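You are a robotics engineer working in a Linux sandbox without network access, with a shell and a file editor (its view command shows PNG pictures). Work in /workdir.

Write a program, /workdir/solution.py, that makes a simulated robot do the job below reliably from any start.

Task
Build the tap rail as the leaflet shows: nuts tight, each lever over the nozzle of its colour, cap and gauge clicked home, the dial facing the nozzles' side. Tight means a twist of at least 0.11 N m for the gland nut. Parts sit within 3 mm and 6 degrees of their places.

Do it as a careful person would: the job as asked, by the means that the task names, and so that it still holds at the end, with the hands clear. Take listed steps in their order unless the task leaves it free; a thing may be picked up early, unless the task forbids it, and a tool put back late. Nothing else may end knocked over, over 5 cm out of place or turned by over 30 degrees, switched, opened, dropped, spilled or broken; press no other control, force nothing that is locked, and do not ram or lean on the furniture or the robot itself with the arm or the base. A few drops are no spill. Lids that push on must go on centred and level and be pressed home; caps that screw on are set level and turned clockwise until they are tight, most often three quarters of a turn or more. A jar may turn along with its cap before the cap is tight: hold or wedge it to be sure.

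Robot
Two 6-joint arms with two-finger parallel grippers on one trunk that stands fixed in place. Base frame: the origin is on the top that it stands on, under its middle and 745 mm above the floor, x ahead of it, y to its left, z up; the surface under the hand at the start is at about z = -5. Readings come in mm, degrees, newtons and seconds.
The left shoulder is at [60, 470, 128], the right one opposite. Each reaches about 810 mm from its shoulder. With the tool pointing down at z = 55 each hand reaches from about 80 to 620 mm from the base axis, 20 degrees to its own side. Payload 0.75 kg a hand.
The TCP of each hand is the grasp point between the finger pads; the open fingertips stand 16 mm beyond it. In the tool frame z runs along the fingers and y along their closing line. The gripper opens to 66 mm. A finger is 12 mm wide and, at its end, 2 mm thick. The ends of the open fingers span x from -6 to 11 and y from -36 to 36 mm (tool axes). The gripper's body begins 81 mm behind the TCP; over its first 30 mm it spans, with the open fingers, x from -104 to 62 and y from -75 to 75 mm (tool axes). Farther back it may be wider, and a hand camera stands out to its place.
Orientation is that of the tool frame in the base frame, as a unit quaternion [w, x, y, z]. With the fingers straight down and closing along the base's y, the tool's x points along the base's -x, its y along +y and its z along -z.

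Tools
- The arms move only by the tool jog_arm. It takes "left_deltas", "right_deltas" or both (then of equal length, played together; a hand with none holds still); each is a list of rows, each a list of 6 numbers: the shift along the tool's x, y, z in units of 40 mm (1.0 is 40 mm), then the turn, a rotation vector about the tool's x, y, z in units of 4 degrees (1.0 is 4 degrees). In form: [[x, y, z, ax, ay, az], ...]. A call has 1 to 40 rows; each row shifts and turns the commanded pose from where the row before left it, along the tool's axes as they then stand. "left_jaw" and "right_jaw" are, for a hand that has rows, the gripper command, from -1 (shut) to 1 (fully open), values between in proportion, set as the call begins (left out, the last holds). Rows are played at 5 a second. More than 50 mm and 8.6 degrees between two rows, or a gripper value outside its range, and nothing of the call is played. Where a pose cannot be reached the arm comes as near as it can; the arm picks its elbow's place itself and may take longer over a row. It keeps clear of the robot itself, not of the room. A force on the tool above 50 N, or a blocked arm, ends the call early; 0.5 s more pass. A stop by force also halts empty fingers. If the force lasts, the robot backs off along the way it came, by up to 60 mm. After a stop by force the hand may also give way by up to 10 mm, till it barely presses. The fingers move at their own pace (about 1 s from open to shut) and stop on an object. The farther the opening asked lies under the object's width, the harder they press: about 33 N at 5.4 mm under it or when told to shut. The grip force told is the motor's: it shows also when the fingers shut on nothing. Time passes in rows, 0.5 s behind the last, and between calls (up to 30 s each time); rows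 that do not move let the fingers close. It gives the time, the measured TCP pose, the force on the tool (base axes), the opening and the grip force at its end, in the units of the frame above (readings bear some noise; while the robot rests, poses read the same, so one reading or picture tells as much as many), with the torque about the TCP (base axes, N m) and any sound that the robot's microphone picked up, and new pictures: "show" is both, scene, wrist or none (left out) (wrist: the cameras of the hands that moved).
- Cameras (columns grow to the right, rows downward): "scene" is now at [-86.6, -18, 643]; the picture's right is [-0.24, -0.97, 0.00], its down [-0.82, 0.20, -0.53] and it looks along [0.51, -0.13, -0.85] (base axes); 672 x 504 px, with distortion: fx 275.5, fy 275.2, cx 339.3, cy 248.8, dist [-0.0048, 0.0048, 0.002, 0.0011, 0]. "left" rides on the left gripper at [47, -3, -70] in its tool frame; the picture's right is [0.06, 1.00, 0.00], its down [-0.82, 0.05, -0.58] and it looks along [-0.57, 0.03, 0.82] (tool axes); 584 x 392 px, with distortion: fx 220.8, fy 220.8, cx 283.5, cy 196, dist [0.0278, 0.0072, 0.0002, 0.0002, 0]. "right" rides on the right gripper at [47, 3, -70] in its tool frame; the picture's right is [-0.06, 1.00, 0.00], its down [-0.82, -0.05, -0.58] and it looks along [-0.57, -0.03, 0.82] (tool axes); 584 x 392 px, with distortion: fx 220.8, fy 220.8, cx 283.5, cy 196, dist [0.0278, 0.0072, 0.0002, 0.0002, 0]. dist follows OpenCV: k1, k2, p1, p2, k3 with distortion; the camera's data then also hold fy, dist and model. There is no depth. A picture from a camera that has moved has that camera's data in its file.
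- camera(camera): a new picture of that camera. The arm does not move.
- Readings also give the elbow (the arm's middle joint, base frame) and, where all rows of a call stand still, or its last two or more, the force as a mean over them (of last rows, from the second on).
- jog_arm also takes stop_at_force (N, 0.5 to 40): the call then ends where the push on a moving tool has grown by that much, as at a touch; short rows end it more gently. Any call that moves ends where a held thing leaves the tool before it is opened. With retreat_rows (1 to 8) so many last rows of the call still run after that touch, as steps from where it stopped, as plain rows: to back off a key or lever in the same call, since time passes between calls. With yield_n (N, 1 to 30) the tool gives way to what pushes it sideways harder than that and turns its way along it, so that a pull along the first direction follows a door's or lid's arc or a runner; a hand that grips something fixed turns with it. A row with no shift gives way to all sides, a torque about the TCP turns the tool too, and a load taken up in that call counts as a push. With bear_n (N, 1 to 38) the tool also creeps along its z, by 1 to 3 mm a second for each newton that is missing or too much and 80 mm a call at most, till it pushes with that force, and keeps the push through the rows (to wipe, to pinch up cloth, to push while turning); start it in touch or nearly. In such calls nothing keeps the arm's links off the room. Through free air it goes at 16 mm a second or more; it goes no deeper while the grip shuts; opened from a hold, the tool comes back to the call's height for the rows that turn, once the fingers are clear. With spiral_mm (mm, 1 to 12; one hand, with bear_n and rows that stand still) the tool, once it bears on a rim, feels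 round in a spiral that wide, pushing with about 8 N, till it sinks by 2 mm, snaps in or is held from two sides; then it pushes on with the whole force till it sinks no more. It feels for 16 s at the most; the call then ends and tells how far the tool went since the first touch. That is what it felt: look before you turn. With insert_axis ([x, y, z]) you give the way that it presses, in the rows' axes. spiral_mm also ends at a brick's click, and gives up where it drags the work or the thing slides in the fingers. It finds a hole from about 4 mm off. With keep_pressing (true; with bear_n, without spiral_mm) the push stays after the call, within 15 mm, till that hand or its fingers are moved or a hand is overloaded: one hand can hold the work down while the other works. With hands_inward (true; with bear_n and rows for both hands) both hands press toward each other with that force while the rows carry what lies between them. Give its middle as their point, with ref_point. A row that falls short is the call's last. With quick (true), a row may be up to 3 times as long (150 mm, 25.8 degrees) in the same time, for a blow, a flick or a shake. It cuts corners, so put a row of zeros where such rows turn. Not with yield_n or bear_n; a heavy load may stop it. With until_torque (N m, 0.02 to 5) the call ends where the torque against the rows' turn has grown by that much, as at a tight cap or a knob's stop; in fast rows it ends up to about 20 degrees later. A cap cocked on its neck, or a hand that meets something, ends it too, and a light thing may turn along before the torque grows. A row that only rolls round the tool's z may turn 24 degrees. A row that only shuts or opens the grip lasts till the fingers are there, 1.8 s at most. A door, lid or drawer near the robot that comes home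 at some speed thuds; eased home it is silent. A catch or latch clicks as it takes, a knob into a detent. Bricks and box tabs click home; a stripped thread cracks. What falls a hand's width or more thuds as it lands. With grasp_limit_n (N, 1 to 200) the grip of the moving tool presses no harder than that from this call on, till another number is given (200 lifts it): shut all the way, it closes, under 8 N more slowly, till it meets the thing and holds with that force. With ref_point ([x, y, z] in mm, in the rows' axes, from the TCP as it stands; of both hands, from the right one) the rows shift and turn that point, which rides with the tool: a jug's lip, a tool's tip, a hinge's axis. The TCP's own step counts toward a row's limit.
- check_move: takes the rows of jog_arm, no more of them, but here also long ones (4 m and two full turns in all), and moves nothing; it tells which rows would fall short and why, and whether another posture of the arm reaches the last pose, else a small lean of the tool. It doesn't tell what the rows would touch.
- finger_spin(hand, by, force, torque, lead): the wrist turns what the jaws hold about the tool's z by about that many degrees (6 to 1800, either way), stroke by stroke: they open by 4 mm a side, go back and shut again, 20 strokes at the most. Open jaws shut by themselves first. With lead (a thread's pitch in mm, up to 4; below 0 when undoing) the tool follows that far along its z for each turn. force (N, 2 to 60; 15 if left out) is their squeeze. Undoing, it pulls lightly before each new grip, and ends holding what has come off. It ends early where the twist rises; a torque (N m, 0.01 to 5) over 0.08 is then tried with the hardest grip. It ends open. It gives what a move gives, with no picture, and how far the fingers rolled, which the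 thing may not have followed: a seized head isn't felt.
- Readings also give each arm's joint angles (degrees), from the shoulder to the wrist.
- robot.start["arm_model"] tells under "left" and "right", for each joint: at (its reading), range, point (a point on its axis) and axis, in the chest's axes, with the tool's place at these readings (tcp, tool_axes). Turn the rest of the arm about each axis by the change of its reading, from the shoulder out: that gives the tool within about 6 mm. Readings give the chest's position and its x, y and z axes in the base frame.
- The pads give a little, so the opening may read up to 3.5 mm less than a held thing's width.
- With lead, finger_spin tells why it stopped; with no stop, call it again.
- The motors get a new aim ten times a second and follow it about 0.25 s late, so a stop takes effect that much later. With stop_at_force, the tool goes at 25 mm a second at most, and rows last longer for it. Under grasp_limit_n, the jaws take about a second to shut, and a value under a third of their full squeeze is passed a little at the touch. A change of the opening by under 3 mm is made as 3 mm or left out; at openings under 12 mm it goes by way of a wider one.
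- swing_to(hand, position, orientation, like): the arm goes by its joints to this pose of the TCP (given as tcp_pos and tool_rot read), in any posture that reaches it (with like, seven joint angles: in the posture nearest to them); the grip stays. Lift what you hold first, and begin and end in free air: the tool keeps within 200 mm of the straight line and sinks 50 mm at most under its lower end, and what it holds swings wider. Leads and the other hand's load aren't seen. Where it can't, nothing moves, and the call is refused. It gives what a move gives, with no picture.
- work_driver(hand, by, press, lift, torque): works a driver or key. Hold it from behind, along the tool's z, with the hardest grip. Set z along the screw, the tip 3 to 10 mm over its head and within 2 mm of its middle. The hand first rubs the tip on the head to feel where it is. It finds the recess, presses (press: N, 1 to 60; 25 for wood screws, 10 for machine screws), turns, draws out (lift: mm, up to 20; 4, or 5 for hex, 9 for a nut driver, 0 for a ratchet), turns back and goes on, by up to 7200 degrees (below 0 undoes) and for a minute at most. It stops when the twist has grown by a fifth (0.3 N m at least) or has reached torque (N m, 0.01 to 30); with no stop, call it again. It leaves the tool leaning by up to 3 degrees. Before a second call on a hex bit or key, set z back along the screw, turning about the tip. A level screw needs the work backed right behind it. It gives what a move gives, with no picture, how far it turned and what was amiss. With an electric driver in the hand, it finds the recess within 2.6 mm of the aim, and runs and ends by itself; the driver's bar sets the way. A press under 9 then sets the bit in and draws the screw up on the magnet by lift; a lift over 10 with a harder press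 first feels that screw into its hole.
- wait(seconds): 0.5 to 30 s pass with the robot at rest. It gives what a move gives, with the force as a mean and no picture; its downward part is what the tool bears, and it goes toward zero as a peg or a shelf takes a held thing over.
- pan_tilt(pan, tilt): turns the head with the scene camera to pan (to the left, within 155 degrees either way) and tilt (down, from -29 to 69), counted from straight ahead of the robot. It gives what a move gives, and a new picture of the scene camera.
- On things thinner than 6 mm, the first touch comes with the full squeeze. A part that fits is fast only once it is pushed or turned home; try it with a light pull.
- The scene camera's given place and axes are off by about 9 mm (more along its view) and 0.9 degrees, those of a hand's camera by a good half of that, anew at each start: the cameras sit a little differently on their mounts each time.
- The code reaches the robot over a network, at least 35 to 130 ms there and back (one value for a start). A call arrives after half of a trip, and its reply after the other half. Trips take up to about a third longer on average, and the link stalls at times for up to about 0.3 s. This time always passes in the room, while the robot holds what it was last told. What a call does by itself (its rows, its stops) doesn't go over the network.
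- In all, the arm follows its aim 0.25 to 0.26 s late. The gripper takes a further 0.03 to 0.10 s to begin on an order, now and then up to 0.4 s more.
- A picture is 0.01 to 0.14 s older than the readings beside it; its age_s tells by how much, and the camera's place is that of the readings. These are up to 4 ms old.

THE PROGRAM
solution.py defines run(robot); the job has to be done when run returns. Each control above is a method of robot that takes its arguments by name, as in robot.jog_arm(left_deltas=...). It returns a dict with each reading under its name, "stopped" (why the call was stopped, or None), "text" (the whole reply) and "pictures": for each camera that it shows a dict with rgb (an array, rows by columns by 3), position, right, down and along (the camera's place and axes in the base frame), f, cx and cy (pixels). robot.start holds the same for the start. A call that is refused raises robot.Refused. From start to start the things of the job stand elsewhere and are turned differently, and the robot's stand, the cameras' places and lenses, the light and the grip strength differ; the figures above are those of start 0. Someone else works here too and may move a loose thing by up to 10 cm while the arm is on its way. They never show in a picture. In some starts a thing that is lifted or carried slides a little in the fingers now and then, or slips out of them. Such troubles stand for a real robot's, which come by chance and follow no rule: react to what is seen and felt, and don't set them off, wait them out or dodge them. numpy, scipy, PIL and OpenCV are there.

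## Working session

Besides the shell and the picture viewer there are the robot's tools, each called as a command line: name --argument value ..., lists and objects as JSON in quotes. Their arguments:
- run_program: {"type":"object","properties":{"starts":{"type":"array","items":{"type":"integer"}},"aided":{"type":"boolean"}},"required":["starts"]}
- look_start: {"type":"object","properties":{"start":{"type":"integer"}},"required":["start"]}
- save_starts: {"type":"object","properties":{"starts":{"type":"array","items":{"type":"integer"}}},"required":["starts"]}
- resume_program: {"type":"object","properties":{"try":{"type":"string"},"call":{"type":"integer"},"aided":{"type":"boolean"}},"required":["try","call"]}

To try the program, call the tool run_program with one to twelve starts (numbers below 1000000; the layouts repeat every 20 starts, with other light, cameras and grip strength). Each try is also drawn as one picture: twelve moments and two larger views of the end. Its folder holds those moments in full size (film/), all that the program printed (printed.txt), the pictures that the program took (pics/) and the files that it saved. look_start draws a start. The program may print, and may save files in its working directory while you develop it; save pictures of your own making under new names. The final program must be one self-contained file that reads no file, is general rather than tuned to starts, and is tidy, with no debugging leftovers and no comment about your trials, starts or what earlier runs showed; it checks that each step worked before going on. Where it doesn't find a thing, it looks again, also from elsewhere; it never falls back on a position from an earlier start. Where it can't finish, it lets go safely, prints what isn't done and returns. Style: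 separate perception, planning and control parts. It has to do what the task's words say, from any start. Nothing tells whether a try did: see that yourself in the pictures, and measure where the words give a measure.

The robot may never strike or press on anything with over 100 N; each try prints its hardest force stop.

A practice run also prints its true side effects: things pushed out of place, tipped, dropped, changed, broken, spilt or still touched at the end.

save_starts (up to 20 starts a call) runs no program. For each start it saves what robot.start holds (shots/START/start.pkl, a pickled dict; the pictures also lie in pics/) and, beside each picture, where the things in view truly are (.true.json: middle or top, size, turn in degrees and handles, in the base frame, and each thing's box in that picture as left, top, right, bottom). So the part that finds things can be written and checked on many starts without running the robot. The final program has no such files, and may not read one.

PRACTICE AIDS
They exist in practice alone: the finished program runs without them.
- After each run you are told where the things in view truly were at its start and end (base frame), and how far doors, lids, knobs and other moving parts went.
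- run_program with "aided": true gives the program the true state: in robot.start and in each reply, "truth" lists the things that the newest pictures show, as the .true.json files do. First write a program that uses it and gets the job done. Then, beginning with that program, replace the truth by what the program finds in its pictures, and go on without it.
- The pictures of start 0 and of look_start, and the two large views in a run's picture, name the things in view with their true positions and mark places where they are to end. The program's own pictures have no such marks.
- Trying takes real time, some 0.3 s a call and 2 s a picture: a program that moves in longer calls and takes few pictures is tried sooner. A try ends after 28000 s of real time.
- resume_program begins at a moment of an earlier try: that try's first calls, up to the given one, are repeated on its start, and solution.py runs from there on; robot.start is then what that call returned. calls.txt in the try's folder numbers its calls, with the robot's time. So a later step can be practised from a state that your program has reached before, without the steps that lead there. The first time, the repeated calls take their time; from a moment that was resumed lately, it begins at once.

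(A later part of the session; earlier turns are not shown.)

run_program --starts '[64,85,69,70,71,72,73,78]' --aided true

```text
start 64: the program ran to its end; ended at 1319 s after 698 calls; force stops 0; side effects: none; picture: runs/032_start64/film.png
truly, at the start (base frame, mm): tap rail middle [286.0, 79.0, 19.0], turned 32.0 degrees; taper plug middle [363.0, 402.0, 29.0], turned -54.0 degrees; red tap lever middle [205.0, -349.0, 1.0], turned -22.0 degrees; taper plug middle [322.0, 313.0, 29.0], turned -120.0 degrees; yellow tap lever middle [189.0, -204.0, 9.0], turned 70.0 degrees; taper plug middle [134.0, 283.0, 2.0], turned 74.0 degrees; blue tap lever middle [307.0, -168.0, 9.0], turned -60.0 degrees; gland nut middle [299.0, 425.0, 6.0], turned -37.0 degrees; gland nut middle [406.0, 230.0, 5.0], turned 23.0 degrees; gland nut middle [237.0, 270.0, 9.0], turned 126.0 degrees; blanking cap middle [227.0, 417.0, 12.0], turned 135.0 degrees; pressure gauge middle [321.0, -336.0, 13.0], turned -155.0 degrees; tap rail leaflet middle [534.0, 5.0, 125.0], turned -97.0 degrees; tap rail parts board middle [297.0, 318.0, 5.0], turned -97.0 degrees; tap rail parts board middle [236.0, -232.0, 4.0], turned -102.0 degrees
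truly, at the end (base frame, mm): tap rail middle [285.0, 82.0, 19.0], turned 32.0 degrees; taper plug middle [284.0, 82.0, 48.0], turned -148.0 degrees; red tap lever middle [238.0, 32.0, 70.0], turned 32.0 degrees; yellow tap lever middle [294.0, 66.0, 70.0], turned 32.0 degrees; taper plug middle [340.0, 117.0, 48.0], turned -148.0 degrees; blue tap lever middle [350.0, 102.0, 70.0], turned 32.0 degrees; gland nut middle [285.0, 82.0, 45.0], turned -146.0 degrees; gland nut middle [229.0, 46.0, 45.0], turned -11.0 degrees; gland nut middle [340.0, 117.0, 45.0], turned 103.0 degrees; blanking cap middle [183.0, 18.0, 35.0], turned 91.0 degrees; pressure gauge middle [386.0, 146.0, 59.0], turned 32.0 degrees; tap rail parts board middle [297.0, 318.0, 5.0], turned -97.0 degrees; tap rail parts board middle [236.0, -232.0, 4.0], turned -102.0 degrees
The tap rail is built.

start 85: the program ran to its end; ended at 1122 s after 630 calls; force stops 0; side effects: none; picture: runs/032_start85/film.png
truly, at the start (base frame, mm): tap rail middle [306.0, 104.0, 24.0], turned 13.0 degrees; taper plug middle [450.0, 373.0, 34.0], turned 78.0 degrees; red tap lever middle [372.0, -136.0, 14.0], turned -32.0 degrees; taper plug middle [432.0, 324.0, 34.0], turned 170.0 degrees; yellow tap lever middle [234.0, -207.0, 14.0], turned -44.0 degrees; taper plug middle [465.0, 268.0, 34.0], turned 164.0 degrees; blue tap lever middle [332.0, -306.0, 14.0], turned -139.0 degrees; gland nut middle [514.0, 394.0, 11.0], turned -135.0 degrees; gland nut middle [361.0, 423.0, 14.0], turned 98.0 degrees; gland nut middle [379.0, 232.0, 4.0], turned -141.0 degrees; blanking cap middle [283.0, 392.0, 17.0], turned 102.0 degrees; pressure gauge middle [218.0, -305.0, 15.0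], turned 31.0 degrees; tap rail parts board middle [387.0, 364.0, 10.0], turned -104.0 degrees; tap rail leaflet middle [575.0, 8.0, 129.0], turned -103.0 degrees; tap rail parts board middle [248.0, -198.0, 9.0], turned -102.0 degrees
truly, at the end (base frame, mm): tap rail middle [305.0, 104.0, 24.0], turned 13.0 degrees; red tap lever middle [245.0, 72.0, 75.0], turned 14.0 degrees; taper plug middle [306.0, 104.0, 53.0], turned -166.0 degrees; yellow tap lever middle [310.0, 87.0, 75.0], turned 14.0 degrees; taper plug middle [369.0, 120.0, 53.0], turned -167.0 degrees; blue tap lever middle [373.0, 102.0, 75.0], turned 13.0 degrees; gland nut middle [370.0, 119.0, 50.0], turned 163.0 degrees; gland nut middle [305.0, 104.0, 50.0], turned 56.0 degrees; gland nut middle [241.0, 89.0, 50.0], turned -174.0 degrees; blanking cap middle [189.0, 76.0, 40.0], turned 75.0 degrees; pressure gauge middle [422.0, 132.0, 64.0], turned 15.0 degrees; tap rail parts board middle [387.0, 364.0, 10.0], turned -104.0 degrees; tap rail parts board middle [248.0, -199.0, 9.0], turned -102.0 degrees
The tap rail is built.

start 69: the program ran to its end; ended at 1196 s after 626 calls; force stops 0; side effects: none; picture: runs/032_start69/film.png
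truly, at the start (base frame, mm): tap rail middle [284.0, 15.0, 17.0], turned -31.0 degrees; taper plug middle [349.0, 473.0, 0.0], turned 18.0 degrees; red tap lever middle [405.0, -332.0, 5.0], turned 23.0 degrees; taper plug middle [331.0, 350.0, 28.0], turned -83.0 degrees; yellow tap lever middle [483.0, -252.0, 7.0], turned 40.0 degrees; taper plug middle [285.0, 386.0, 28.0], turned -143.0 degrees; blue tap lever middle [349.0, -242.0, 7.0], turned -131.0 degrees; gland nut middle [244.0, 257.0, 7.0], turned -89.0 degrees; gland nut middle [284.0, 330.0, 7.0], turned -167.0 degrees; gland nut middle [325.0, 176.0, -3.0], turned -81.0 degrees; blanking cap middle [162.0, 354.0, 0.0], turned -131.0 degrees; pressure gauge middle [415.0, -156.0, 11.0], turned 75.0 degrees; tap rail parts board middle [370.0, -226.0, 3.0], turned -86.0 degrees; tap rail leaflet middle [615.0, -5.0, 123.0], turned -82.0 degrees; tap rail parts board middle [310.0, 319.0, 3.0], turned -83.0 degrees
truly, at the end (base frame, mm): tap rail middle [284.0, 15.0, 17.0], turned -31.0 degrees; taper plug middle [340.0, -18.0, 47.0], turned -32.0 degrees; red tap lever middle [218.0, 34.0, 69.0], turned -31.0 degrees; taper plug middle [284.0, 16.0, 47.0], turned 149.0 degrees; yellow tap lever middle [275.0, 0.0, 69.0], turned -31.0 degrees; taper plug middle [227.0, 50.0, 47.0], turned 149.0 degrees; blue tap lever middle [331.0, -34.0, 69.0], turned -32.0 degrees; gland nut middle [227.0, 49.0, 43.0], turned -105.0 degrees; gland nut middle [284.0, 15.0, 43.0], turned 135.0 degrees; gland nut middle [340.0, -19.0, 43.0], turned -94.0 degrees; blanking cap middle [181.0, 77.0, 33.0], turned -122.0 degrees; pressure gauge middle [387.0, -46.0, 57.0], turned -31.0 degrees; tap rail parts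 board middle [310.0, 319.0, 3.0], turned -83.0 degrees; tap rail parts board middle [370.0, -226.0, 3.0], turned -86.0 degrees
The tap rail is built.

start 70: the program ran to its end; ended at 1119 s after 596 calls; force stops 0; side effects: none; picture: runs/032_start70/film.png
truly, at the start (base frame, mm): tap rail middle [240.0, -13.0, 22.0], turned -145.0 degrees; taper plug middle [323.0, 316.0, 33.0], turned 158.0 degrees; red tap lever middle [220.0, -227.0, 12.0], turned -21.0 degrees; taper plug middle [352.0, 121.0, 5.0], turned -3.0 degrees; yellow tap lever middle [409.0, -388.0, 12.0], turned -56.0 degrees; taper plug middle [209.0, 239.0, 33.0], turned 87.0 degrees; blue tap lever middle [406.0, -274.0, 12.0], turned -74.0 degrees; gland nut middle [189.0, 346.0, 10.0], turned -74.0 degrees; gland nut middle [117.0, 207.0, 9.0], turned -165.0 degrees; gland nut middle [265.0, 207.0, 12.0], turned 180.0 degrees; blanking cap middle [123.0, 289.0, 15.0], turned -109.0 degrees; pressure gauge middle [278.0, -417.0, 16.0], turned -148.0 degrees; tap rail leaflet middle [523.0, 46.0, 128.0], turned -86.0 degrees; tap rail parts board middle [231.0, 245.0, 8.0], turned -82.0 degrees; tap rail parts board middle [305.0, -306.0, 8.0], turned -81.0 degrees
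truly, at the end (base frame, mm): tap rail middle [240.0, -13.0, 22.0], turned -145.0 degrees; taper plug middle [240.0, -13.0, 52.0], turned 36.0 degrees; red tap lever middle [284.0, 39.0, 74.0], turned -145.0 degrees; taper plug middle [186.0, -51.0, 52.0], turned -146.0 degrees; yellow tap lever middle [230.0, 2.0, 74.0], turned -144.0 degrees; blue tap lever middle [176.0, -36.0, 74.0], turned -146.0 degrees; gland nut middle [186.0, -51.0, 48.0], turned 112.0 degrees; gland nut middle [294.0, 25.0, 48.0], turned -127.0 degrees; gland nut middle [240.0, -13.0, 48.0], turned 166.0 degrees; blanking cap middle [339.0, 55.0, 38.0], turned -91.0 degrees; pressure gauge middle [141.0, -81.0, 62.0], turned -145.0 degrees; tap rail parts board middle [296.0, -308.0, 8.0], turned -82.0 degrees; tap rail parts board middle [231.0, 245.0, 8.0], turned -82.0 degrees
The tap rail is built.

start 71: the program ran to its end; ended at 1227 s after 666 calls; force stops 0; side effects: none; picture: runs/032_start71/film.png
truly, at the start (base frame, mm): tap rail middle [271.0, -27.0, 27.0], turned 129.0 degrees; taper plug middle [359.0, 335.0, 37.0], turned 12.0 degrees; red tap lever middle [136.0, -205.0, 13.0], turned -166.0 degrees; taper plug middle [391.0, 282.0, 37.0], turned -111.0 degrees; yellow tap lever middle [326.0, -252.0, 17.0], turned -55.0 degrees; taper plug middle [295.0, 341.0, 37.0], turned 161.0 degrees; blue tap lever middle [331.0, -361.0, 17.0], turned -113.0 degrees; gland nut middle [366.0, 154.0, 17.0], turned 127.0 degrees; gland nut middle [309.0, 263.0, 17.0], turned 46.0 degrees; gland nut middle [285.0, 198.0, 17.0], turned -135.0 degrees; blanking cap middle [259.0, 370.0, 20.0], turned -21.0 degrees; pressure gauge middle [259.0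, -373.0, 21.0], turned -26.0 degrees; tap rail leaflet middle [536.0, -132.0, 132.0], turned -98.0 degrees; tap rail parts board middle [330.0, 262.0, 13.0], turned -101.0 degrees; tap rail parts board middle [238.0, -295.0, 12.0], turned -104.0 degrees
truly, at the end (base frame, mm): tap rail middle [271.0, -27.0, 27.0], turned 129.0 degrees; taper plug middle [271.0, -27.0, 56.0], turned -52.0 degrees; red tap lever middle [326.0, -66.0, 78.0], turned 131.0 degrees; taper plug middle [229.0, 24.0, 56.0], turned 129.0 degrees; yellow tap lever middle [285.0, -16.0, 78.0], turned 128.0 degrees; taper plug middle [313.0, -78.0, 56.0], turned 130.0 degrees; blue tap lever middle [243.0, 35.0, 78.0], turned 129.0 degrees; gland nut middle [313.0, -78.0, 53.0], turned 0.0 degrees; gland nut middle [229.0, 24.0, 53.0], turned 16.0 degrees; gland nut middle [271.0, -27.0, 53.0], turned -172.0 degrees; blanking cap middle [347.0, -120.0, 43.0], turned -67.0 degrees; pressure gauge middle [195.0, 66.0, 67.0], turned 129.0 degrees; tap rail parts board middle [237.0, -295.0, 12.0], turned -104.0 degrees; tap rail parts board middle [330.0, 262.0, 13.0], turned -101.0 degrees; tap rail leaflet middle [536.0, -132.0, 132.0], turned -98.0 degrees
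The tap rail is built.

start 72: the program ran to its end; ended at 2709 s after 1839 calls; force stops 1, the hardest at 52 N; side effects: none; picture: runs/032_start72/film.png
truly, at the start (base frame, mm): tap rail middle [291.0, -72.0, 24.0], turned 40.0 degrees; taper plug middle [396.0, 91.0, 35.0], turned 89.0 degrees; red tap lever middle [322.0, -290.0, 14.0], turned -175.0 degrees; taper plug middle [241.0, 226.0, 35.0], turned -96.0 degrees; yellow tap lever middle [253.0, -314.0, 14.0], turned -15.0 degrees; taper plug middle [397.0, 147.0, 35.0], turned 173.0 degrees; blue tap lever middle [394.0, -292.0, 12.0], turned 91.0 degrees; gland nut middle [323.0, 226.0, 14.0], turned -16.0 degrees; gland nut middle [208.0, 166.0, 14.0], turned -48.0 degrees; gland nut middle [274.0, 115.0, 14.0], turned 29.0 degrees; blanking cap middle [156.0, 189.0, 8.0], turned 92.0 degrees; pressure gauge middle [226.0, -390.0, 18.0], turned -46.0 degrees; tap rail parts board middle [291.0, 180.0, 10.0], turned -89.0 degrees; tap rail leaflet middle [553.0, -77.0, 130.0], turned -91.0 degrees; tap rail parts board middle [289.0, -393.0, 10.0], turned -81.0 degrees
truly, at the end (base frame, mm): tap rail middle [290.0, -71.0, 24.0], turned 39.0 degrees; taper plug middle [239.0, -113.0, 54.0], turned 39.0 degrees; red tap lever middle [250.0, -127.0, 76.0], turned 39.0 degrees; taper plug middle [290.0, -71.0, 54.0], turned -141.0 degrees; yellow tap lever middle [301.0, -85.0, 76.0], turned 39.0 degrees; taper plug middle [341.0, -29.0, 54.0], turned -140.0 degrees; blue tap lever middle [353.0, -43.0, 76.0], turned 40.0 degrees; gland nut middle [239.0, -113.0, 51.0], turned -63.0 degrees; gland nut middle [341.0, -29.0, 51.0], turned -62.0 degrees; gland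 nut middle [290.0, -71.0, 51.0], turned 7.0 degrees; blanking cap middle [197.0, -147.0, 41.0], turned 74.0 degrees; pressure gauge middle [383.0, 5.0, 65.0], turned 41.0 degrees; tap rail parts board middle [289.0, -393.0, 10.0], turned -81.0 degrees; tap rail parts board middle [292.0, 180.0, 10.0], turned -89.0 degrees
Not done: blanking cap, clicked home

start 73: the program ran to its end; ended at 1138 s after 615 calls; force stops 0; side effects: none; picture: runs/032_start73/film.png
truly, at the start (base frame, mm): tap rail middle [250.0, -24.0, 20.0], turned -121.0 degrees; taper plug middle [236.0, 397.0, 2.0], turned -166.0 degrees; red tap lever middle [448.0, -221.0, 10.0], turned -97.0 degrees; taper plug middle [311.0, 304.0, 30.0], turned 154.0 degrees; yellow tap lever middle [351.0, -216.0, 10.0], turned -142.0 degrees; taper plug middle [216.0, 238.0, 30.0], turned -15.0 degrees; blue tap lever middle [397.0, -344.0, 10.0], turned -130.0 degrees; gland nut middle [194.0, 302.0, 10.0], turned 179.0 degrees; gland nut middle [363.0, 197.0, 7.0], turned 103.0 degrees; gland nut middle [189.0, 140.0, 10.0], turned -104.0 degrees; blanking cap middle [90.0, 252.0, 3.0], turned 43.0 degrees; pressure gauge middle [464.0, -320.0, 14.0], turned -137.0 degrees; tap rail parts board middle [367.0, -283.0, 5.0], turned -81.0 degrees; tap rail parts board middle [230.0, 246.0, 6.0], turned -77.0 degrees; tap rail leaflet middle [556.0, 23.0, 125.0], turned -74.0 degrees
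truly, at the end (base frame, mm): tap rail middle [250.0, -23.0, 20.0], turned -121.0 degrees; taper plug middle [216.0, -80.0, 49.0], turned 59.0 degrees; red tap lever middle [269.0, 43.0, 71.0], turned -121.0 degrees; taper plug middle [285.0, 33.0, 49.0], turned 59.0 degrees; yellow tap lever middle [235.0, -14.0, 71.0], turned -121.0 degrees; taper plug middle [251.0, -24.0, 49.0], turned 59.0 degrees; blue tap lever middle [201.0, -71.0, 71.0], turned -121.0 degrees; gland nut middle [250.0, -23.0, 46.0], turned 166.0 degrees; gland nut middle [216.0, -80.0, 46.0], turned 69.0 degrees; gland nut middle [284.0, 33.0, 46.0], turned -92.0 degrees; blanking cap middle [312.0, 79.0, 36.0], turned 67.0 degrees; pressure gauge middle [188.0, -126.0, 60.0], turned -122.0 degrees; tap rail parts board middle [230.0, 246.0, 6.0], turned -77.0 degrees; tap rail parts board middle [367.0, -283.0, 5.0], turned -81.0 degrees
The tap rail is built.

start 78: the program ran to its end; ended at 1114 s after 589 calls; force stops 0; side effects: none; picture: runs/032_start78/film.png
truly, at the start (base frame, mm): tap rail middle [203.0, -6.0, 24.0], turned -131.0 degrees; taper plug middle [292.0, 287.0, 35.0], turned 11.0 degrees; red tap lever middle [169.0, -345.0, 14.0], turned -110.0 degrees; taper plug middle [330.0, 332.0, 35.0], turned 52.0 degrees; yellow tap lever middle [168.0, -189.0, 14.0], turned 115.0 degrees; taper plug middle [368.0, 240.0, 35.0], turned 73.0 degrees; blue tap lever middle [245.0, -204.0, 14.0], turned -157.0 degrees; gland nut middle [189.0, 283.0, 11.0], turned 87.0 degrees; gland nut middle [428.0, 302.0, 12.0], turned 78.0 degrees; gland nut middle [279.0, 175.0, 12.0], turned 87.0 degrees; blanking cap middle [217.0, 330.0, 18.0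], turned 161.0 degrees; pressure gauge middle [293.0, -340.0, 18.0], turned -117.0 degrees; tap rail leaflet middle [525.0, 20.0, 130.0], turned -96.0 degrees; tap rail parts board middle [308.0, 278.0, 10.0], turned -98.0 degrees; tap rail parts board middle [229.0, -276.0, 10.0], turned -98.0 degrees
truly, at the end (base frame, mm): tap rail middle [204.0, -6.0, 24.0], turned -131.0 degrees; taper plug middle [160.0, -56.0, 54.0], turned 49.0 degrees; red tap lever middle [233.0, 55.0, 76.0], turned -130.0 degrees; taper plug middle [204.0, -6.0, 54.0], turned 49.0 degrees; yellow tap lever middle [190.0, 6.0, 76.0], turned -131.0 degrees; taper plug middle [247.0, 43.0, 54.0], turned 49.0 degrees; blue tap lever middle [147.0, -44.0, 76.0], turned -131.0 degrees; gland nut middle [247.0, 44.0, 50.0], turned 105.0 degrees; gland nut middle [204.0, -6.0, 50.0], turned 14.0 degrees; gland nut middle [161.0, -56.0, 50.0], turned 60.0 degrees; blanking cap middle [283.0, 84.0, 41.0], turned 145.0 degrees; pressure gauge middle [125.0, -97.0, 64.0], turned -129.0 degrees; tap rail parts board middle [229.0, -276.0, 10.0], turned -98.0 degrees; tap rail parts board middle [308.0, 278.0, 10.0], turned -98.0 degrees
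The tap rail is built.
```

```bash
cd /workdir/dev; for s in 64 85 69 70 71 72 73 78; do echo "== $s"; grep -B1 SETBACK ../runs/032_start$s/log.txt | grep -v "^--" | cut -c1-170 | head -24; grep CHANGED ../runs/032_start$s/log.txt | cut -c1-150 | head -5; done
```

```text
== 64
312 nut of the blue tap, tight: the gland nut is no longer where it was
312 SETBACK lose < locate < reach < grasp < pick < bring < advance < do
623 pressure gauge, clicked home: the pressure gauge is no longer where it was
623 SETBACK lose < locate < reach < grasp < pick < bring < advance < do
670 CHANGED tap rail [286.0 79.0 19.0] 32.00 0 -> [285.0 81.0 19.0] 32.00 0
670 CHANGED yellow tap lever [295.0 64.0 70.0] 31.00 5 -> [294.0 66.0 70.0] 32.00 5
688 CHANGED red tap lever [239.0 30.0 70.0] 32.00 5 -> [238.0 32.0 70.0] 32.00 5
688 CHANGED blue tap lever [352.0 100.0 70.0] 32.00 5 -> [350.0 102.0 70.0] 32.00 5
== 85
== 69
516 pressure gauge, clicked home: the pressure gauge is no longer where it was
516 SETBACK lose < locate < reach < grasp < pick < bring < advance < do
499 CHANGED red tap lever [219.0 34.0 69.0] -30.00 5 -> [218.0 34.0 69.0] -34.00 5
513 CHANGED blanking cap [181.0 77.0 35.0] -122.00 0 -> [181.0 77.0 33.0] -122.00 0
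== 70
142 plug of the blue tap: a pose is out of the right arm's reach
142 SETBACK _play < _play2 < _play3 < follow < slide < withdraw < leave < set_in < bring < advance < do
145 plug of the blue tap: a pose is out of the right arm's reach
145 SETBACK _play < _play2 < _play3 < follow < slide < withdraw < free_hand < advance < do
316 nut of the blue tap, tight: a pose is out of the left arm's reach
316 SETBACK _play < _play2 < _play3 < follow < slide < reach < grasp < pick < bring < advance < do
543 CHANGED blanking cap [339.0 55.0 40.0] -92.00 0 -> [339.0 55.0 38.0] -91.00 0
555 CHANGED tap rail parts board [305.0 -306.0 8.0] -81.00 0 -> [296.0 -308.0 8.0] -82.00 0
== 71
551 CHANGED red tap lever [327.0 -67.0 78.0] 129.00 5 -> [326.0 -66.0 78.0] 132.00 5
== 72
1555 blanking cap, clicked home: stopped in row 2 (right hand): the force on the tool passed its limit at 52 N (the readings are from after the stop); the commanded pose 
1555 SETBACK _play < _play2 < _play3 < follow < bear_down < press < settle < advance < do
789 CHANGED blanking cap [197.0 -147.0 42.0] 76.00 0 -> [197.0 -147.0 41.0] 74.00 0
== 73
222 nut of the yellow tap, tight: the gland nut is no longer where it was
222 SETBACK lose < locate < reach < grasp < pick < bring < advance < do
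== 78
203 nut of the yellow tap, tight: the gland nut is no longer where it was
203 SETBACK lose < locate < reach < grasp < pick < bring < advance < do
413 yellow lever over its nozzle: stopped in row 6 (right hand): the held thing left the tool; the commanded pose is now the measured one
413 SETBACK _play < _play2 < _play3 < follow < travel < look_from < insert < set_in < bring < advance < do
414 yellow lever over its nozzle: the yellow lever slipped out of the fingers
414 SETBACK lose < check_grip < free_hand < advance < do
```

```bash
cd /workdir; wc -l src/*.py; cat src/90_job.py
```

```text
    10 src/00_head.py
    82 src/10_geometry.py
   127 src/20_shape.py
   163 src/25_models.py
   115 src/27_kinds.py
   103 src/30_linkage.py
   260 src/40_view.py
   112 src/45_survey.py
   128 src/50_bench.py
   236 src/55_parts.py
    87 src/60_paths.py
   190 src/65_grips.py
   196 src/70_arm.py
   261 src/80_crew.py
   335 src/85_hands.py
   200 src/90_job.py
  2605 total


# ----------------------------------------------------------------------------
# The job.
# ----------------------------------------------------------------------------

Step = collections.namedtuple("Step", "name seat under")


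def leaflet_steps(rail, levers):
    """The steps in the leaflet's order; each names the step whose part must be in place under its own."""
    plugs, nuts, handles = [], [], []
    for x, lever in zip(BOSSES, levers):
        tap = lever.name.replace("lever", "tap")
        plugs.append(Step(f"plug of the {tap}", Seat(PLUG, rail, x, 0, BOSS_TOP, 29, 2.0), None))
        nuts.append(Step(f"nut of the {tap}, tight", Seat(NUT, rail, x, 0, 75.3, 49, 1.4), plugs[-1]))
        handles.append(Step(f"{lever.name} over its nozzle", Seat(lever, rail, x, 0, 83, 72, 0.9), nuts[-1]))
    cap = Step("blanking cap, clicked home", Seat(CAP, rail, SPIGOT, 0, SPIGOT_TOP, 34, 1.0), None)
    gauge = Step("pressure gauge, clicked home", Seat(GAUGE, rail, SOCKET, 0, SOCKET_TOP, 30, 1.0), None)
    return [*plugs, *nuts, *handles, cap, gauge]


class Job:
    """Builds the tap rail step by step, and checks each step before it goes on."""

    SETBACKS = 10

    def __init__(self, robot):
        self.crew = Crew(robot)
        self.lookout, self.handler = None, None
        self.steps, self.done = [], set()

    def prepare(self):
        """Calibrates the arms, finds all things, and reads the nozzles' colours."""
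        self.lookout, self.crew.bench, views = Lookout(self.crew), None, []
        for arm in self.crew.arms.values():
            arm.calibration.values[:] = 0
            self.crew.park(arm)
        self.lookout.look_with_head()
        for side in "right", "left":
            views = self.lookout.calibrate(self.crew.arms[side])
            self.lookout.survey_board(self.crew.arms[side])
        bench = self.crew.bench
        for kind in list(bench.missing().elements()):
            if kind in bench.missing():
                self.lookout.search(kind)
        self.steps = leaflet_steps(bench.rail, nozzle_colours(views, bench.rail))
        self.handler = Handler(self.crew, self.lookout)

    def part_in(self, seat):
        return next((part for part in self.crew.bench.parts if part.seat is seat), None)

    def targets(self, step):
        """The poses in which the step's part may go in, and the cost of each."""
        seat = step.seat
        if seat.kind in LEVERS:
            plug = self.part_in(step.under.under.seat)
            return [seat.pose(plug.seat.error(plug)[5]) @ twin for twin in seat.kind.twins], 0.0
        angles = range(0, 360, 10 if seat.kind is PLUG else 15) if seat.kind.round else [0]
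        return [seat.pose(angle) for angle in angles], [2.5 * (seat.kind is PLUG and angle % 180 != 0) for angle in angles]

    def choose_move(self, step):
        """The loose part that is best brought to the step's seat, and its first move."""
        seat, bench = step.seat, self.crew.bench
        if not bench.spare(seat.kind) or any(part.kind is seat.kind for part in bench.lost):
            self.lookout.search(seat.kind)
        loose = bench.spare(seat.kind)
        if not loose:
            raise Hopeless(f"no {seat.kind.name} is to be found")
        in_the_way = [part for part in loose if RAIL.clearance(apply(inverse(bench.rail.pose), part.middle)) < 30]
        targets, extras = self.targets(step)
        plans = [(self.crew.planner(part).first_move(part.pose, targets, seat, extras), part) for part in loose]
        if not any(move for move, _ in plans):
            self.handler.lose(loose[0], "can't be taken as it seems to lie")
        return min((plan for plan in plans if plan[0]), key=lambda plan: (plan[1] not in in_the_way, plan[0].cost))

    def bring(self, step):
        """Makes one move that brings a loose part nearer to the step's seat, or into it."""
        bench, (move, part) = self.crew.bench, self.choose_move(step)
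        dbg_move(part, move)
        with bench.trying(part.pose @ move.tool):
            arm = self.handler.pick(part, move)
        with bench.trying(move.target @ move.tool):
            if move.seat is None:
                self.handler.put(arm, move.target)
            else:
                self.set_in(step, arm, move.seat, move.target)

    def set_in(self, step, arm, seat, target):
        """Sets the arm's load into the step's seat or a holder, and lets go of it."""
        part, planner, rise = arm.load, self.crew.planner(arm.load), seat.rim - seat.home + 6
        if seat is step.seat and not planner.manages(arm.side, part, target, rise):
            targets, extras = self.targets(step)
            target = planner.best_target(arm.side, part, targets, rise, extras)
            if target is None:
                raise Setback(f"the {part.kind.name} can't go in as it is held")
        if target[2, 2] < 0:
            part.grasp = part.grasp @ part.kind.twins[1]
        yaw, clicks = heading(target[:3, 1]) - heading(seat.pose()[:3, 1]), self.crew.link.clicks
        reckoned = self.handler.insert(arm, seat, yaw)
        part.fast = part.kind in (CAP, GAUGE) and seat is step.seat and self.crew.link.clicks > clicks
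        if seat.kind in LEVERS:
            self.handler.square(arm, reckoned @ turn(Z, -yaw))
        self.handler.leave(arm)

    def settle(self, part):
        """Does the next thing that a part in its seat needs; tells whether it needed nothing."""
        _, _, height, _, _, yaw = part.seat.error(part)
        askew = abs(yaw) > (12.0 if part.kind.round else 3.0 if part.fast else 1.2) + 0.6 * part.adjustments
        proud = part.kind in LEVERS and height > 2.3 + 0.4 * part.adjustments
        if part.fast and (part.kind is not GAUGE or not askew):
            return True
        if not part.fast and not part.seat.holds(part):
            part.seat = None
        elif part.kind is NUT:
            self.handler.screw_down(part)
        elif part.kind is CAP or part.kind is GAUGE and part.adjustments > 1 and not askew:
            self.handler.press(part)
        elif part.kind is GAUGE or askew or proud:
            self.handler.align(part, click=part.kind is GAUGE and not part.fast)
        else:
            return True
        return False

    def advance(self, step, look):
        """Does the next thing that a step needs, after a look at its seat if asked; tells whether it is done."""
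        for arm in self.crew.arms.values():
            self.handler.free_hand(arm)
        part = self.part_in(step.seat)
        if part is not None:
            if look:
                self.handler.inspect(part)
            return self.settle(part)
        if step.seat.kind in LEVERS:
            plug = self.part_in(step.under.under.seat)
            if look:
                self.handler.inspect(plug)
            if abs(plug.seat.error(plug)[5]) > 12 + 4 * plug.adjustments:
                self.handler.align(plug)
                return False
        self.bring(step)
        return False

    def do(self, step):
        """Works at a step through its setbacks; tells whether it got done."""
        setbacks, look, strayed = 0, True, False
        self.crew.bench.failed_grips.clear()
        for _ in range(2 * self.SETBACKS):
            try:
                if strayed:
                    self.lookout.find_landmarks()
                if self.advance(step, look):
                    return True
                look = strayed = False
            except Setback as setback:
                print(f"{step.name}: {setback}")
                dbg_setback()
                setbacks, look, strayed = setbacks + 1, True, isinstance(setback, Strayed)
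                if setbacks == self.SETBACKS or isinstance(setback, Hopeless):
                    break
        return False

    def attempt(self, step):
        self.done.discard(step)
        if (step.under is None or step.under in self.done) and self.do(step):
            self.done.add(step)

    def build(self):
        """Goes through the leaflet's stages, then checks what can still be seen and mends what is amiss."""
        for _, stage in itertools.groupby(self.steps, key=lambda step: step.seat.kind.shape):
            for step in 2 * list(stage):
                if step not in self.done:
                    dbg_checkpoint(self, step.name, False)
                    self.attempt(step)
        for step in self.steps:
            if step not in self.done or step.seat.kind not in (PLUG, NUT):
                self.attempt(step)

    def finish(self):
        """Lets go, takes the hands clear, and tells how far the job has got."""
        for arm, _ in itertools.product(self.crew.arms.values(), range(3)):
            with contextlib.suppress(Setback):
                if self.handler is not None:
                    self.handler.free_hand(arm)
                if arm is self.crew.busy:
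                    self.crew.park(arm)
        undone = [step.name for step in self.steps if step not in self.done] if self.steps else ["all steps"]
        print("Not done: " + "; ".join(undone) if undone else "The tap rail is built.")


def run(robot):
    job = Job(robot)
    for _ in range(3):
        try:
            job.prepare()
            break
        except Setback as setback:
            print(f"looking around: {setback}")
    job.build()
    job.finish()
```

```bash
cd /workdir; cat src/85_hands.py
```

```text
class Handler:
    """Picks parts up, carries them, and sets, turns and presses them into place."""

    TIPS = FINGERTIP * Z
    HOPS = [(0, 0)] * 2 + [(radius * math.cos(angle), radius * math.sin(angle))
                           for radius, count in ((1.0, 6), (1.9, 8)) for angle in np.arange(count) * 2 * np.pi / count]

    def __init__(self, crew, lookout):
        self.crew, self.lookout, self.bench = crew, lookout, crew.bench

    def lose(self, part, how):
        self.bench.forget(part)
        raise Setback(f"the {part.kind.name} {how}")

    def sight_base(self, base, view, held=None):
        """Finds the rail or a board in a close view. Returns the map from the bench to the arm's reckoning."""
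        shape = self.bench.assembly(base)
        found = fit(shape, [view], base.pose, spread([2, 2, 2, 0.4, 0.4, 0.5]), NEAR, held)
        if found.support < 0.55:
            other = find_near(shape, view, base.pose, 15, clutter=held)
            if other.support > max(found.support + 0.1, 0.55):
                found = other
        dbg_fit("base", shape, view, found, base.pose)
        if found.support < (0.4 if held is None else 0.33):
            raise Strayed("the rail or a board is no longer where it was")
        self.bench.move(base, found.pose)
        return found.pose @ inverse(base.pose)

    def anchor(self, view, part):
        """The view with its camera's pose corrected by what stands around a part."""
        if part.seat is None:
            return anchored(view, self.bench.obstacles(part))
        return view.seen_from(inverse(self.sight_base(part.seat.base, view)) @ view.pose)

    def locate(self, part, view):
        """Corrects a part's pose by a close view. Returns its pose as the arm that took the view reckons it."""
        true_view = self.anchor(view, part)
        found = find_seated(part, [true_view], self.bench) if part.seat else refind(part, true_view, self.bench)
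        dbg_part("locate", part, true_view, found)
        if found.quality > (0.42 if part.seat is None else 0.6):
            part.pose = found.pose
        elif part.seat is None:
            self.lose(part, "is no longer where it was")
        return view.pose @ inverse(true_view.pose) @ part.pose

    def inspect(self, part, views=()):
        """Finds how a part sits in its seat, from more sides if the first view leaves a doubt."""
        seen, found = [], None
        for view in itertools.islice(itertools.chain(views, self.lookout.close_views(part.middle + 15 * Z)), 3):
            seen.append(self.anchor(view, part))
            found = find_seated(part, seen, self.bench)
            dbg_part("inspect", part, seen[-1], found)
            if found.quality > 0.4:
                part.pose = found.pose
            telling = part.kind not in LEVERS or angle_between(view.eye - part.middle, Z) > 22
            if found.quality > 0.62 and telling and part.seat.holds(part):
                break
        dbg("sits", part.kind.name, part.seat.error(part))
        if found is not None and found.quality <= 0.4 and not self.bench.captive(part):
            self.lose(part, "is not in its seat")

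    def reach(self, part, move):
        """Brings the open fingers around a part, looking on the way in."""
        arm, tool = self.crew.arms[move.side], part.pose @ move.tool
        view = self.crew.look_from(arm, tool @ shift(0, 0, -STANDOFF), move.opening)
        for last_look in False, True:
            before, seen = part.pose, self.locate(part, view)
            if angle_between(before[:3, 2], part.pose[:3, 2]) > 9:
                raise Setback(f"the {part.kind.name} lies otherwise than it seemed")
            spin = turn(Z, -rotation_vector(inverse(before) @ part.pose)[2] * part.kind.round)
            grip = spin @ inverse(before) @ tool
            tool = part.pose @ grip
            if not last_look:
                view = arm.view(arm.slide(seen @ grip @ shift(0, 0, -26), rest=1, show="wrist"))
        for back in 13, 5, 0:
            arm.correct(self.TIPS, height=True)
            arm.slide(seen @ grip @ shift(0, 0, -back), 10)
        arm.steer(self.TIPS, 1.0)
        dbg_arm("reached", arm)
        return arm, seen

    def grasp(self, part, move):
        arm, seen = self.reach(part, move)
        arm.grip(0)
        if not -5 < arm.opening - move.hold.width < 3:
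            dbg_arm("gripped", arm)
            self.withdraw(arm, move.opening)
            if part.seat is None:
                self.bench.forget(part)
            raise Setback(f"the {part.kind.name} didn't come between the fingers as planned")
        part.hold, part.grasp, arm.load = move.hold, squared_up(inverse(arm.tool) @ seen, move.hold), part
        return arm, seen

    @staticmethod
    def withdraw(arm, opening, **options):
        """Opens the fingers and draws them back the way they came."""
        arm.relax()
        if arm.load is not None:
            arm.load.pose, arm.load = arm.tool @ arm.load.grasp, None
        arm.grip(min(opening, FULL_OPENING))
        return arm.slide(arm.linkage.tool(arm.goal) @ shift(0, 0, -STANDOFF), rest=1, **options)

    def check_grip(self, arm):
        if arm.opening < 3:
            part, arm.load = arm.load, None
            part.pose = part.kind.standing(part.pose, np.r_[apply(arm.tool, self.TIPS)[:2], self.bench.table])
            self.lose(part, "slipped out of the fingers")

    def check_load(self, arm, view):
        """Finds how the part now sits in the fingers."""
        self.check_grip(arm)
        part, view = arm.load, view.seen_from(arm.calibration.mount)
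        found = find_in_hand(part, view)
        dbg_part("in hand", part, view, found)
        if found.quality < 0.3:
            raise Setback(f"the {part.kind.name} has shifted in the fingers")
        part.grasp, part.pose = found.pose, arm.tool @ found.pose

    def pick(self, part, move):
        arm, _ = self.grasp(part, move)
        part.seat, part.fast = None, False
        self.check_load(arm, arm.view(arm.slide(shift(0, 0, LIFT) @ arm.linkage.tool(arm.goal), rest=1, show="wrist")))
        return arm

    @staticmethod
    def lower(arm, target, rim=0.0, play=np.inf):
        """Lowers the load onto a pose, centring it over the rim. Tells how far over the pose it was stopped."""
        grasp, stalls, waits = arm.load.grasp, 0, 0
        wanted, off = (arm.linkage.tool(arm.goal) @ grasp - target)[2, 3], (arm.tool @ grasp - target)[:3, 3]
        while off[2] > 1.2 and wanted > -15 and stalls < 4 and not (stalls and arm.force[2] > 14 - 3 * stalls):
            wait = rim - 1 < off[2] < rim + 4 and np.linalg.norm(off[:2]) > 0.5 * play and waits < 4 and not stalls
            wanted -= 0 if wait else 5 if 8 < off[2] < rim - 4 else 3
            arm.correct(grasp[:3, 3])
            arm.slide(shift(0, 0, wanted) @ target @ inverse(grasp), 8)
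            before, off = off, (arm.tool @ grasp - target)[:3, 3]
            waits, stalls = waits + wait, (stalls + 1) * (before[2] - off[2] < 0.8 and not wait)
            dbg_step(arm, target, wanted)
        return off[2]

    def put(self, arm, target):
        """Sets the load down on the table or a board."""
        part = arm.load
        view = self.crew.look_from(arm, shift(0, 0, LIFT) @ target @ inverse(part.grasp))
        self.check_grip(arm)
        with contextlib.suppress(Setback):
            self.check_load(arm, view)
        if not self.crew.planner(part).manages(arm.side, part, target, 10):
            target = part.kind.standing(part.pose, np.r_[part.middle[:2], apply(target, part.shape.points)[:, 2].min()])
        reckoned = view.pose @ inverse(self.anchor(view, part).pose) @ target
        arm.slide(shift(0, 0, 8) @ reckoned @ inverse(part.grasp))
        self.lower(arm, shift(0, 0, -1) @ reckoned)
        reply = self.withdraw(arm, part.hold.width + 10, show="wrist")
        part.pose = target
        self.locate(part, arm.view(reply))

    def take_aim(self, arm, seat, yaw, view):
        """The seat's pose as the arm reckons it, from a view of the load over it."""
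        part = arm.load
        self.check_load(arm, view)
        target = self.sight_base(seat.base, view, Shape().add(part.shape, part.pose)) @ seat.pose(yaw)
        if not self.crew.planner(part).manages(arm.side, part, seat.pose(yaw), seat.rim - seat.home):
            raise Setback(f"the {part.kind.name} can't go in as it is held")
        return target

    def insert(self, arm, seat, yaw):
        """Lowers the load into a seat, trying all round it where it is stopped. Returns the seat's reckoned pose."""
        part, depth = arm.load, seat.rim - seat.home
        view = self.crew.look_from(arm, shift(0, 0, depth + HOVER) @ seat.pose(yaw) @ inverse(part.grasp))
        target, height = self.take_aim(arm, seat, yaw, view), depth + 2
        for attempt, hop in enumerate(self.HOPS):
            aside = shift(*np.multiply(hop, seat.play), 0)
            reply = arm.slide(shift(0, 0, height + 6) @ aside @ target @ inverse(part.grasp), 10, rest=1, show="wrist")
            target = self.take_aim(arm, seat, yaw, arm.view(reply))
            height = self.lower(arm, aside @ target, min(height + 1, depth), seat.play)
            dbg("hop", attempt, height)
            if height < min(2.5 + attempt, 5):
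                part.seat, part.adjustments = seat, 0
                return target
        raise Setback(f"the {part.kind.name} doesn't go into its seat")

    @staticmethod
    def square(arm, target):
        """Turns the load in its seat till it heads like the target or one of its twins."""
        arm.relax()
        centre = pose((arm.tool @ arm.load.grasp)[:3, 3])
        for _ in range(4):
            turns = [difference(target, arm.tool @ arm.load.grasp @ twin)[3:] for twin in arm.load.kind.twins]
            angle = min(turns, key=np.linalg.norm)[2]
            if abs(angle) < 0.4:
                break
            tool = inverse(centre) @ arm.linkage.tool(arm.goal)
            tools = [centre @ turn(Z, share * angle) @ tool for share in np.linspace(0, 1, 16)[1:]]
            arm.follow(arm.linkage.joints(np.array(tools)), 20)

    def leave(self, arm):
        """Lets go of the load in its seat and looks how it sits."""
        part = arm.load
        self.inspect(part, [arm.view(self.withdraw(arm, part.hold.width + 10, show="wrist"))])

    def align(self, part, click=False):
        """Takes hold of a seated part, turns it to head as it should, and pushes it home if it is to click."""
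        target = part.pose @ pose(matrix=rotation(part.pose[2, :3] * -part.seat.error(part)[5]))
        move = self.crew.planner(part).move(part.pose, [target], part.kind.fine_holds, most_roll=140)
        part.adjustments += 1
        if move is None:
            raise Setback(f"the {part.kind.name} can't be turned")
        arm, seen = self.grasp(part, move)
        target = seen @ inverse(part.pose) @ part.seat.pose()
        self.check_load(arm, arm.view())
        self.square(arm, target)
        if click:
            self.bear_down(arm, part)
        elif part.kind in LEVERS:
            self.lower(arm, target)
        self.leave(arm)

    def bear_down(self, arm, part):
        """Pushes straight down on a part, harder and harder, till it clicks."""
        clicks = self.crew.link.clicks
        for force in range(4, 49, 4):
            arm.correct(self.TIPS)
            arm.follow([arm.goal], 6, push=np.r_[-force * Z, 0, 0, 0])
            dbg_arm(f"press {force}", arm)
            part.fast |= self.crew.link.clicks > clicks
            if part.fast or np.linalg.norm(arm.force) > 41:
                break

    def press(self, part):
        """Presses on a seated part's top with the shut fingers."""
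        top = (0, 0, part.shape.points[:, 2].max())
        move = self.crew.planner(part).move(part.pose, [part.pose], [Hold(top, None, 0, (-3,))], most_roll=30)
        part.adjustments += 1
        if move is None:
            raise Setback(f"the {part.kind.name} can't be pressed")
        arm, _ = self.reach(part, move._replace(opening=0))
        arm.slide(shift(0, 0, -3) @ arm.linkage.tool(arm.goal), 4)
        self.bear_down(arm, part)
        arm.follow([arm.goal], 15)
        arm.slide(shift(0, 0, 12) @ arm.linkage.tool(arm.goal))
        self.inspect(part, [arm.view(self.withdraw(arm, 16, show="wrist"))])

    def wrench(self, nut, grip):
        """The arm that can roll its hand farthest about a seated nut, and its first and last roll."""
        options = []
        for arm in self.crew.arms.values():
            space = Space(arm.linkage, self.crew.obstacles(arm, nut), 50)
            joints, high = (arm.linkage.joints(shift(0, 0, z) @ nut.seat.pose() @ grip) for z in (-4, 45))
            margin = min(arm.linkage.margin(np.r_[each[:5], 0]) for each in (joints, high))
            free = {roll: space.gap(np.r_[joints[:5], roll]) > 5 for roll in range(-160, 161, 10)}
            for is_free, run in itertools.groupby(free, free.get):
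                first, *_, last = 2 * list(run)
                if is_free and margin > -2 and last - first >= 60:
                    options.append((last - first + 6 * min(margin, 40), arm.side, first, last))
        if not options:
            raise Hopeless("no hand can turn the gland nut")
        _, side, first, last = max(options)
        return self.crew.arms[side], first, last

    def screw_down(self, nut):
        """Turns a nut clockwise, stroke by stroke, till the wrist feels it tight."""
        grip = pose((0, 0, 13), DOWN)
        arm, first, last = self.wrench(nut, grip)

        def posture(place):
            return np.r_[arm.linkage.joints(level(place, place[2, 3] - nut.sunk) @ grip)[:5], first]

        view = self.crew.look_from(arm, shift(0, 0, 45) @ arm.linkage.tool(posture(nut.seat.pose())), 50)
        seen = self.sight_base(self.bench.rail, view) @ nut.seat.pose()
        arm.slide(shift(0, 0, 22) @ arm.linkage.tool(posture(seen)))
        arm.correct(self.TIPS, height=True)
        for _ in range(math.ceil(1800 / (last - first))):
            arm.follow([posture(seen)], arm.STEADY)
            arm.steer(self.TIPS, 1.2)
            arm.grip(0)
            if abs(arm.opening - NUT.holds[0].width) > 5:
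                break
            arm.relax()
            nut.fast = self.stroke(arm, nut, last)
            arm.relax()
            arm.grip(50)
            if nut.fast:
                break
            arm.roll(first, 110)
        self.inspect(nut, [arm.view(self.withdraw(arm, 50, show="wrist"))])
        if not nut.fast:
            raise Setback("the gland nut doesn't get tight")
        nut.pose = level(nut.seat.pose(), self.bench.table + NUT_DOWN)

    @staticmethod
    def stroke(arm, nut, last):
        """Bears on the nut and rolls the hand on to the last roll, or till the nut is tight; tells whether it is."""
        first, free = arm.goal[5], (nut.seat.home - nut.sunk - NUT_DOWN - 0.3) / THREAD_PITCH * 360
        bearing, twists, tight = np.r_[-8 * Z, 0, 0, 0], [], False
        arm.roll(first, 20, push=bearing)
        arm.roll(np.clip(first + free, first, last), 100, push=bearing, until_torque=0.12)
        dbg_arm("stroke", arm)
        while not tight and arm.goal[5] < (last + 6 if arm.twist > 0.12 else last - 1):
            if len(twists) >= 4 and np.mean(twists[-3:]) < 0.065:
                twists.clear()
                arm.roll(last, 14, push=bearing, until_torque=0.05)
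                dbg_arm("stroke slow", arm)
            else:
                arm.roll(arm.goal[5] + 1.2, 20, push=bearing)
                twists.append(arm.twist)
                tight = arm.twist >= TIGHT or sum(twists[-4:]) >= 4 * 0.8 * TIGHT
                dbg_arm("more", arm)
        nut.sunk += (arm.joints[5] - first) / 360 * THREAD_PITCH
        return tight

    def put_away(self, arm):
        """Sets the load down wherever the arm can, so that it can be taken up afresh."""
        part, planner = arm.load, self.crew.planner(arm.load)
        if apply(arm.tool @ part.grasp, part.shape.points)[:, 2].min() < self.bench.table + 90:
            arm.slide(shift(0, 0, 35) @ arm.linkage.tool(arm.goal))
        for stages, holder in planner.stages(arm.tool @ part.grasp):
            target = None if holder else planner.best_target(arm.side, part, stages, LIFT)
            if target is not None:
                return self.put(arm, target)
        spot = min(planner.free_spots(part.middle), key=lambda spot: distance(spot, arm.linkage.shoulder))
        return self.put(arm, part.kind.standing(arm.tool @ part.grasp, spot))

    def free_hand(self, arm):
        """Gets a hand empty and out of any tight spot."""
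        if arm.load is None:
            space, back = self.crew.space(arm, arm.opening), arm.linkage.joints(arm.tool @ shift(0, 0, -STANDOFF))
            if arm is self.crew.busy and space.gap(arm.joints) < min(12, space.gap(back) - 2):
                self.withdraw(arm, arm.opening + 6)
        elif arm.load.seat is not None:
            self.leave(arm)
        else:
            arm.grip(0)
            self.check_grip(arm)
            self.put_away(arm)
```

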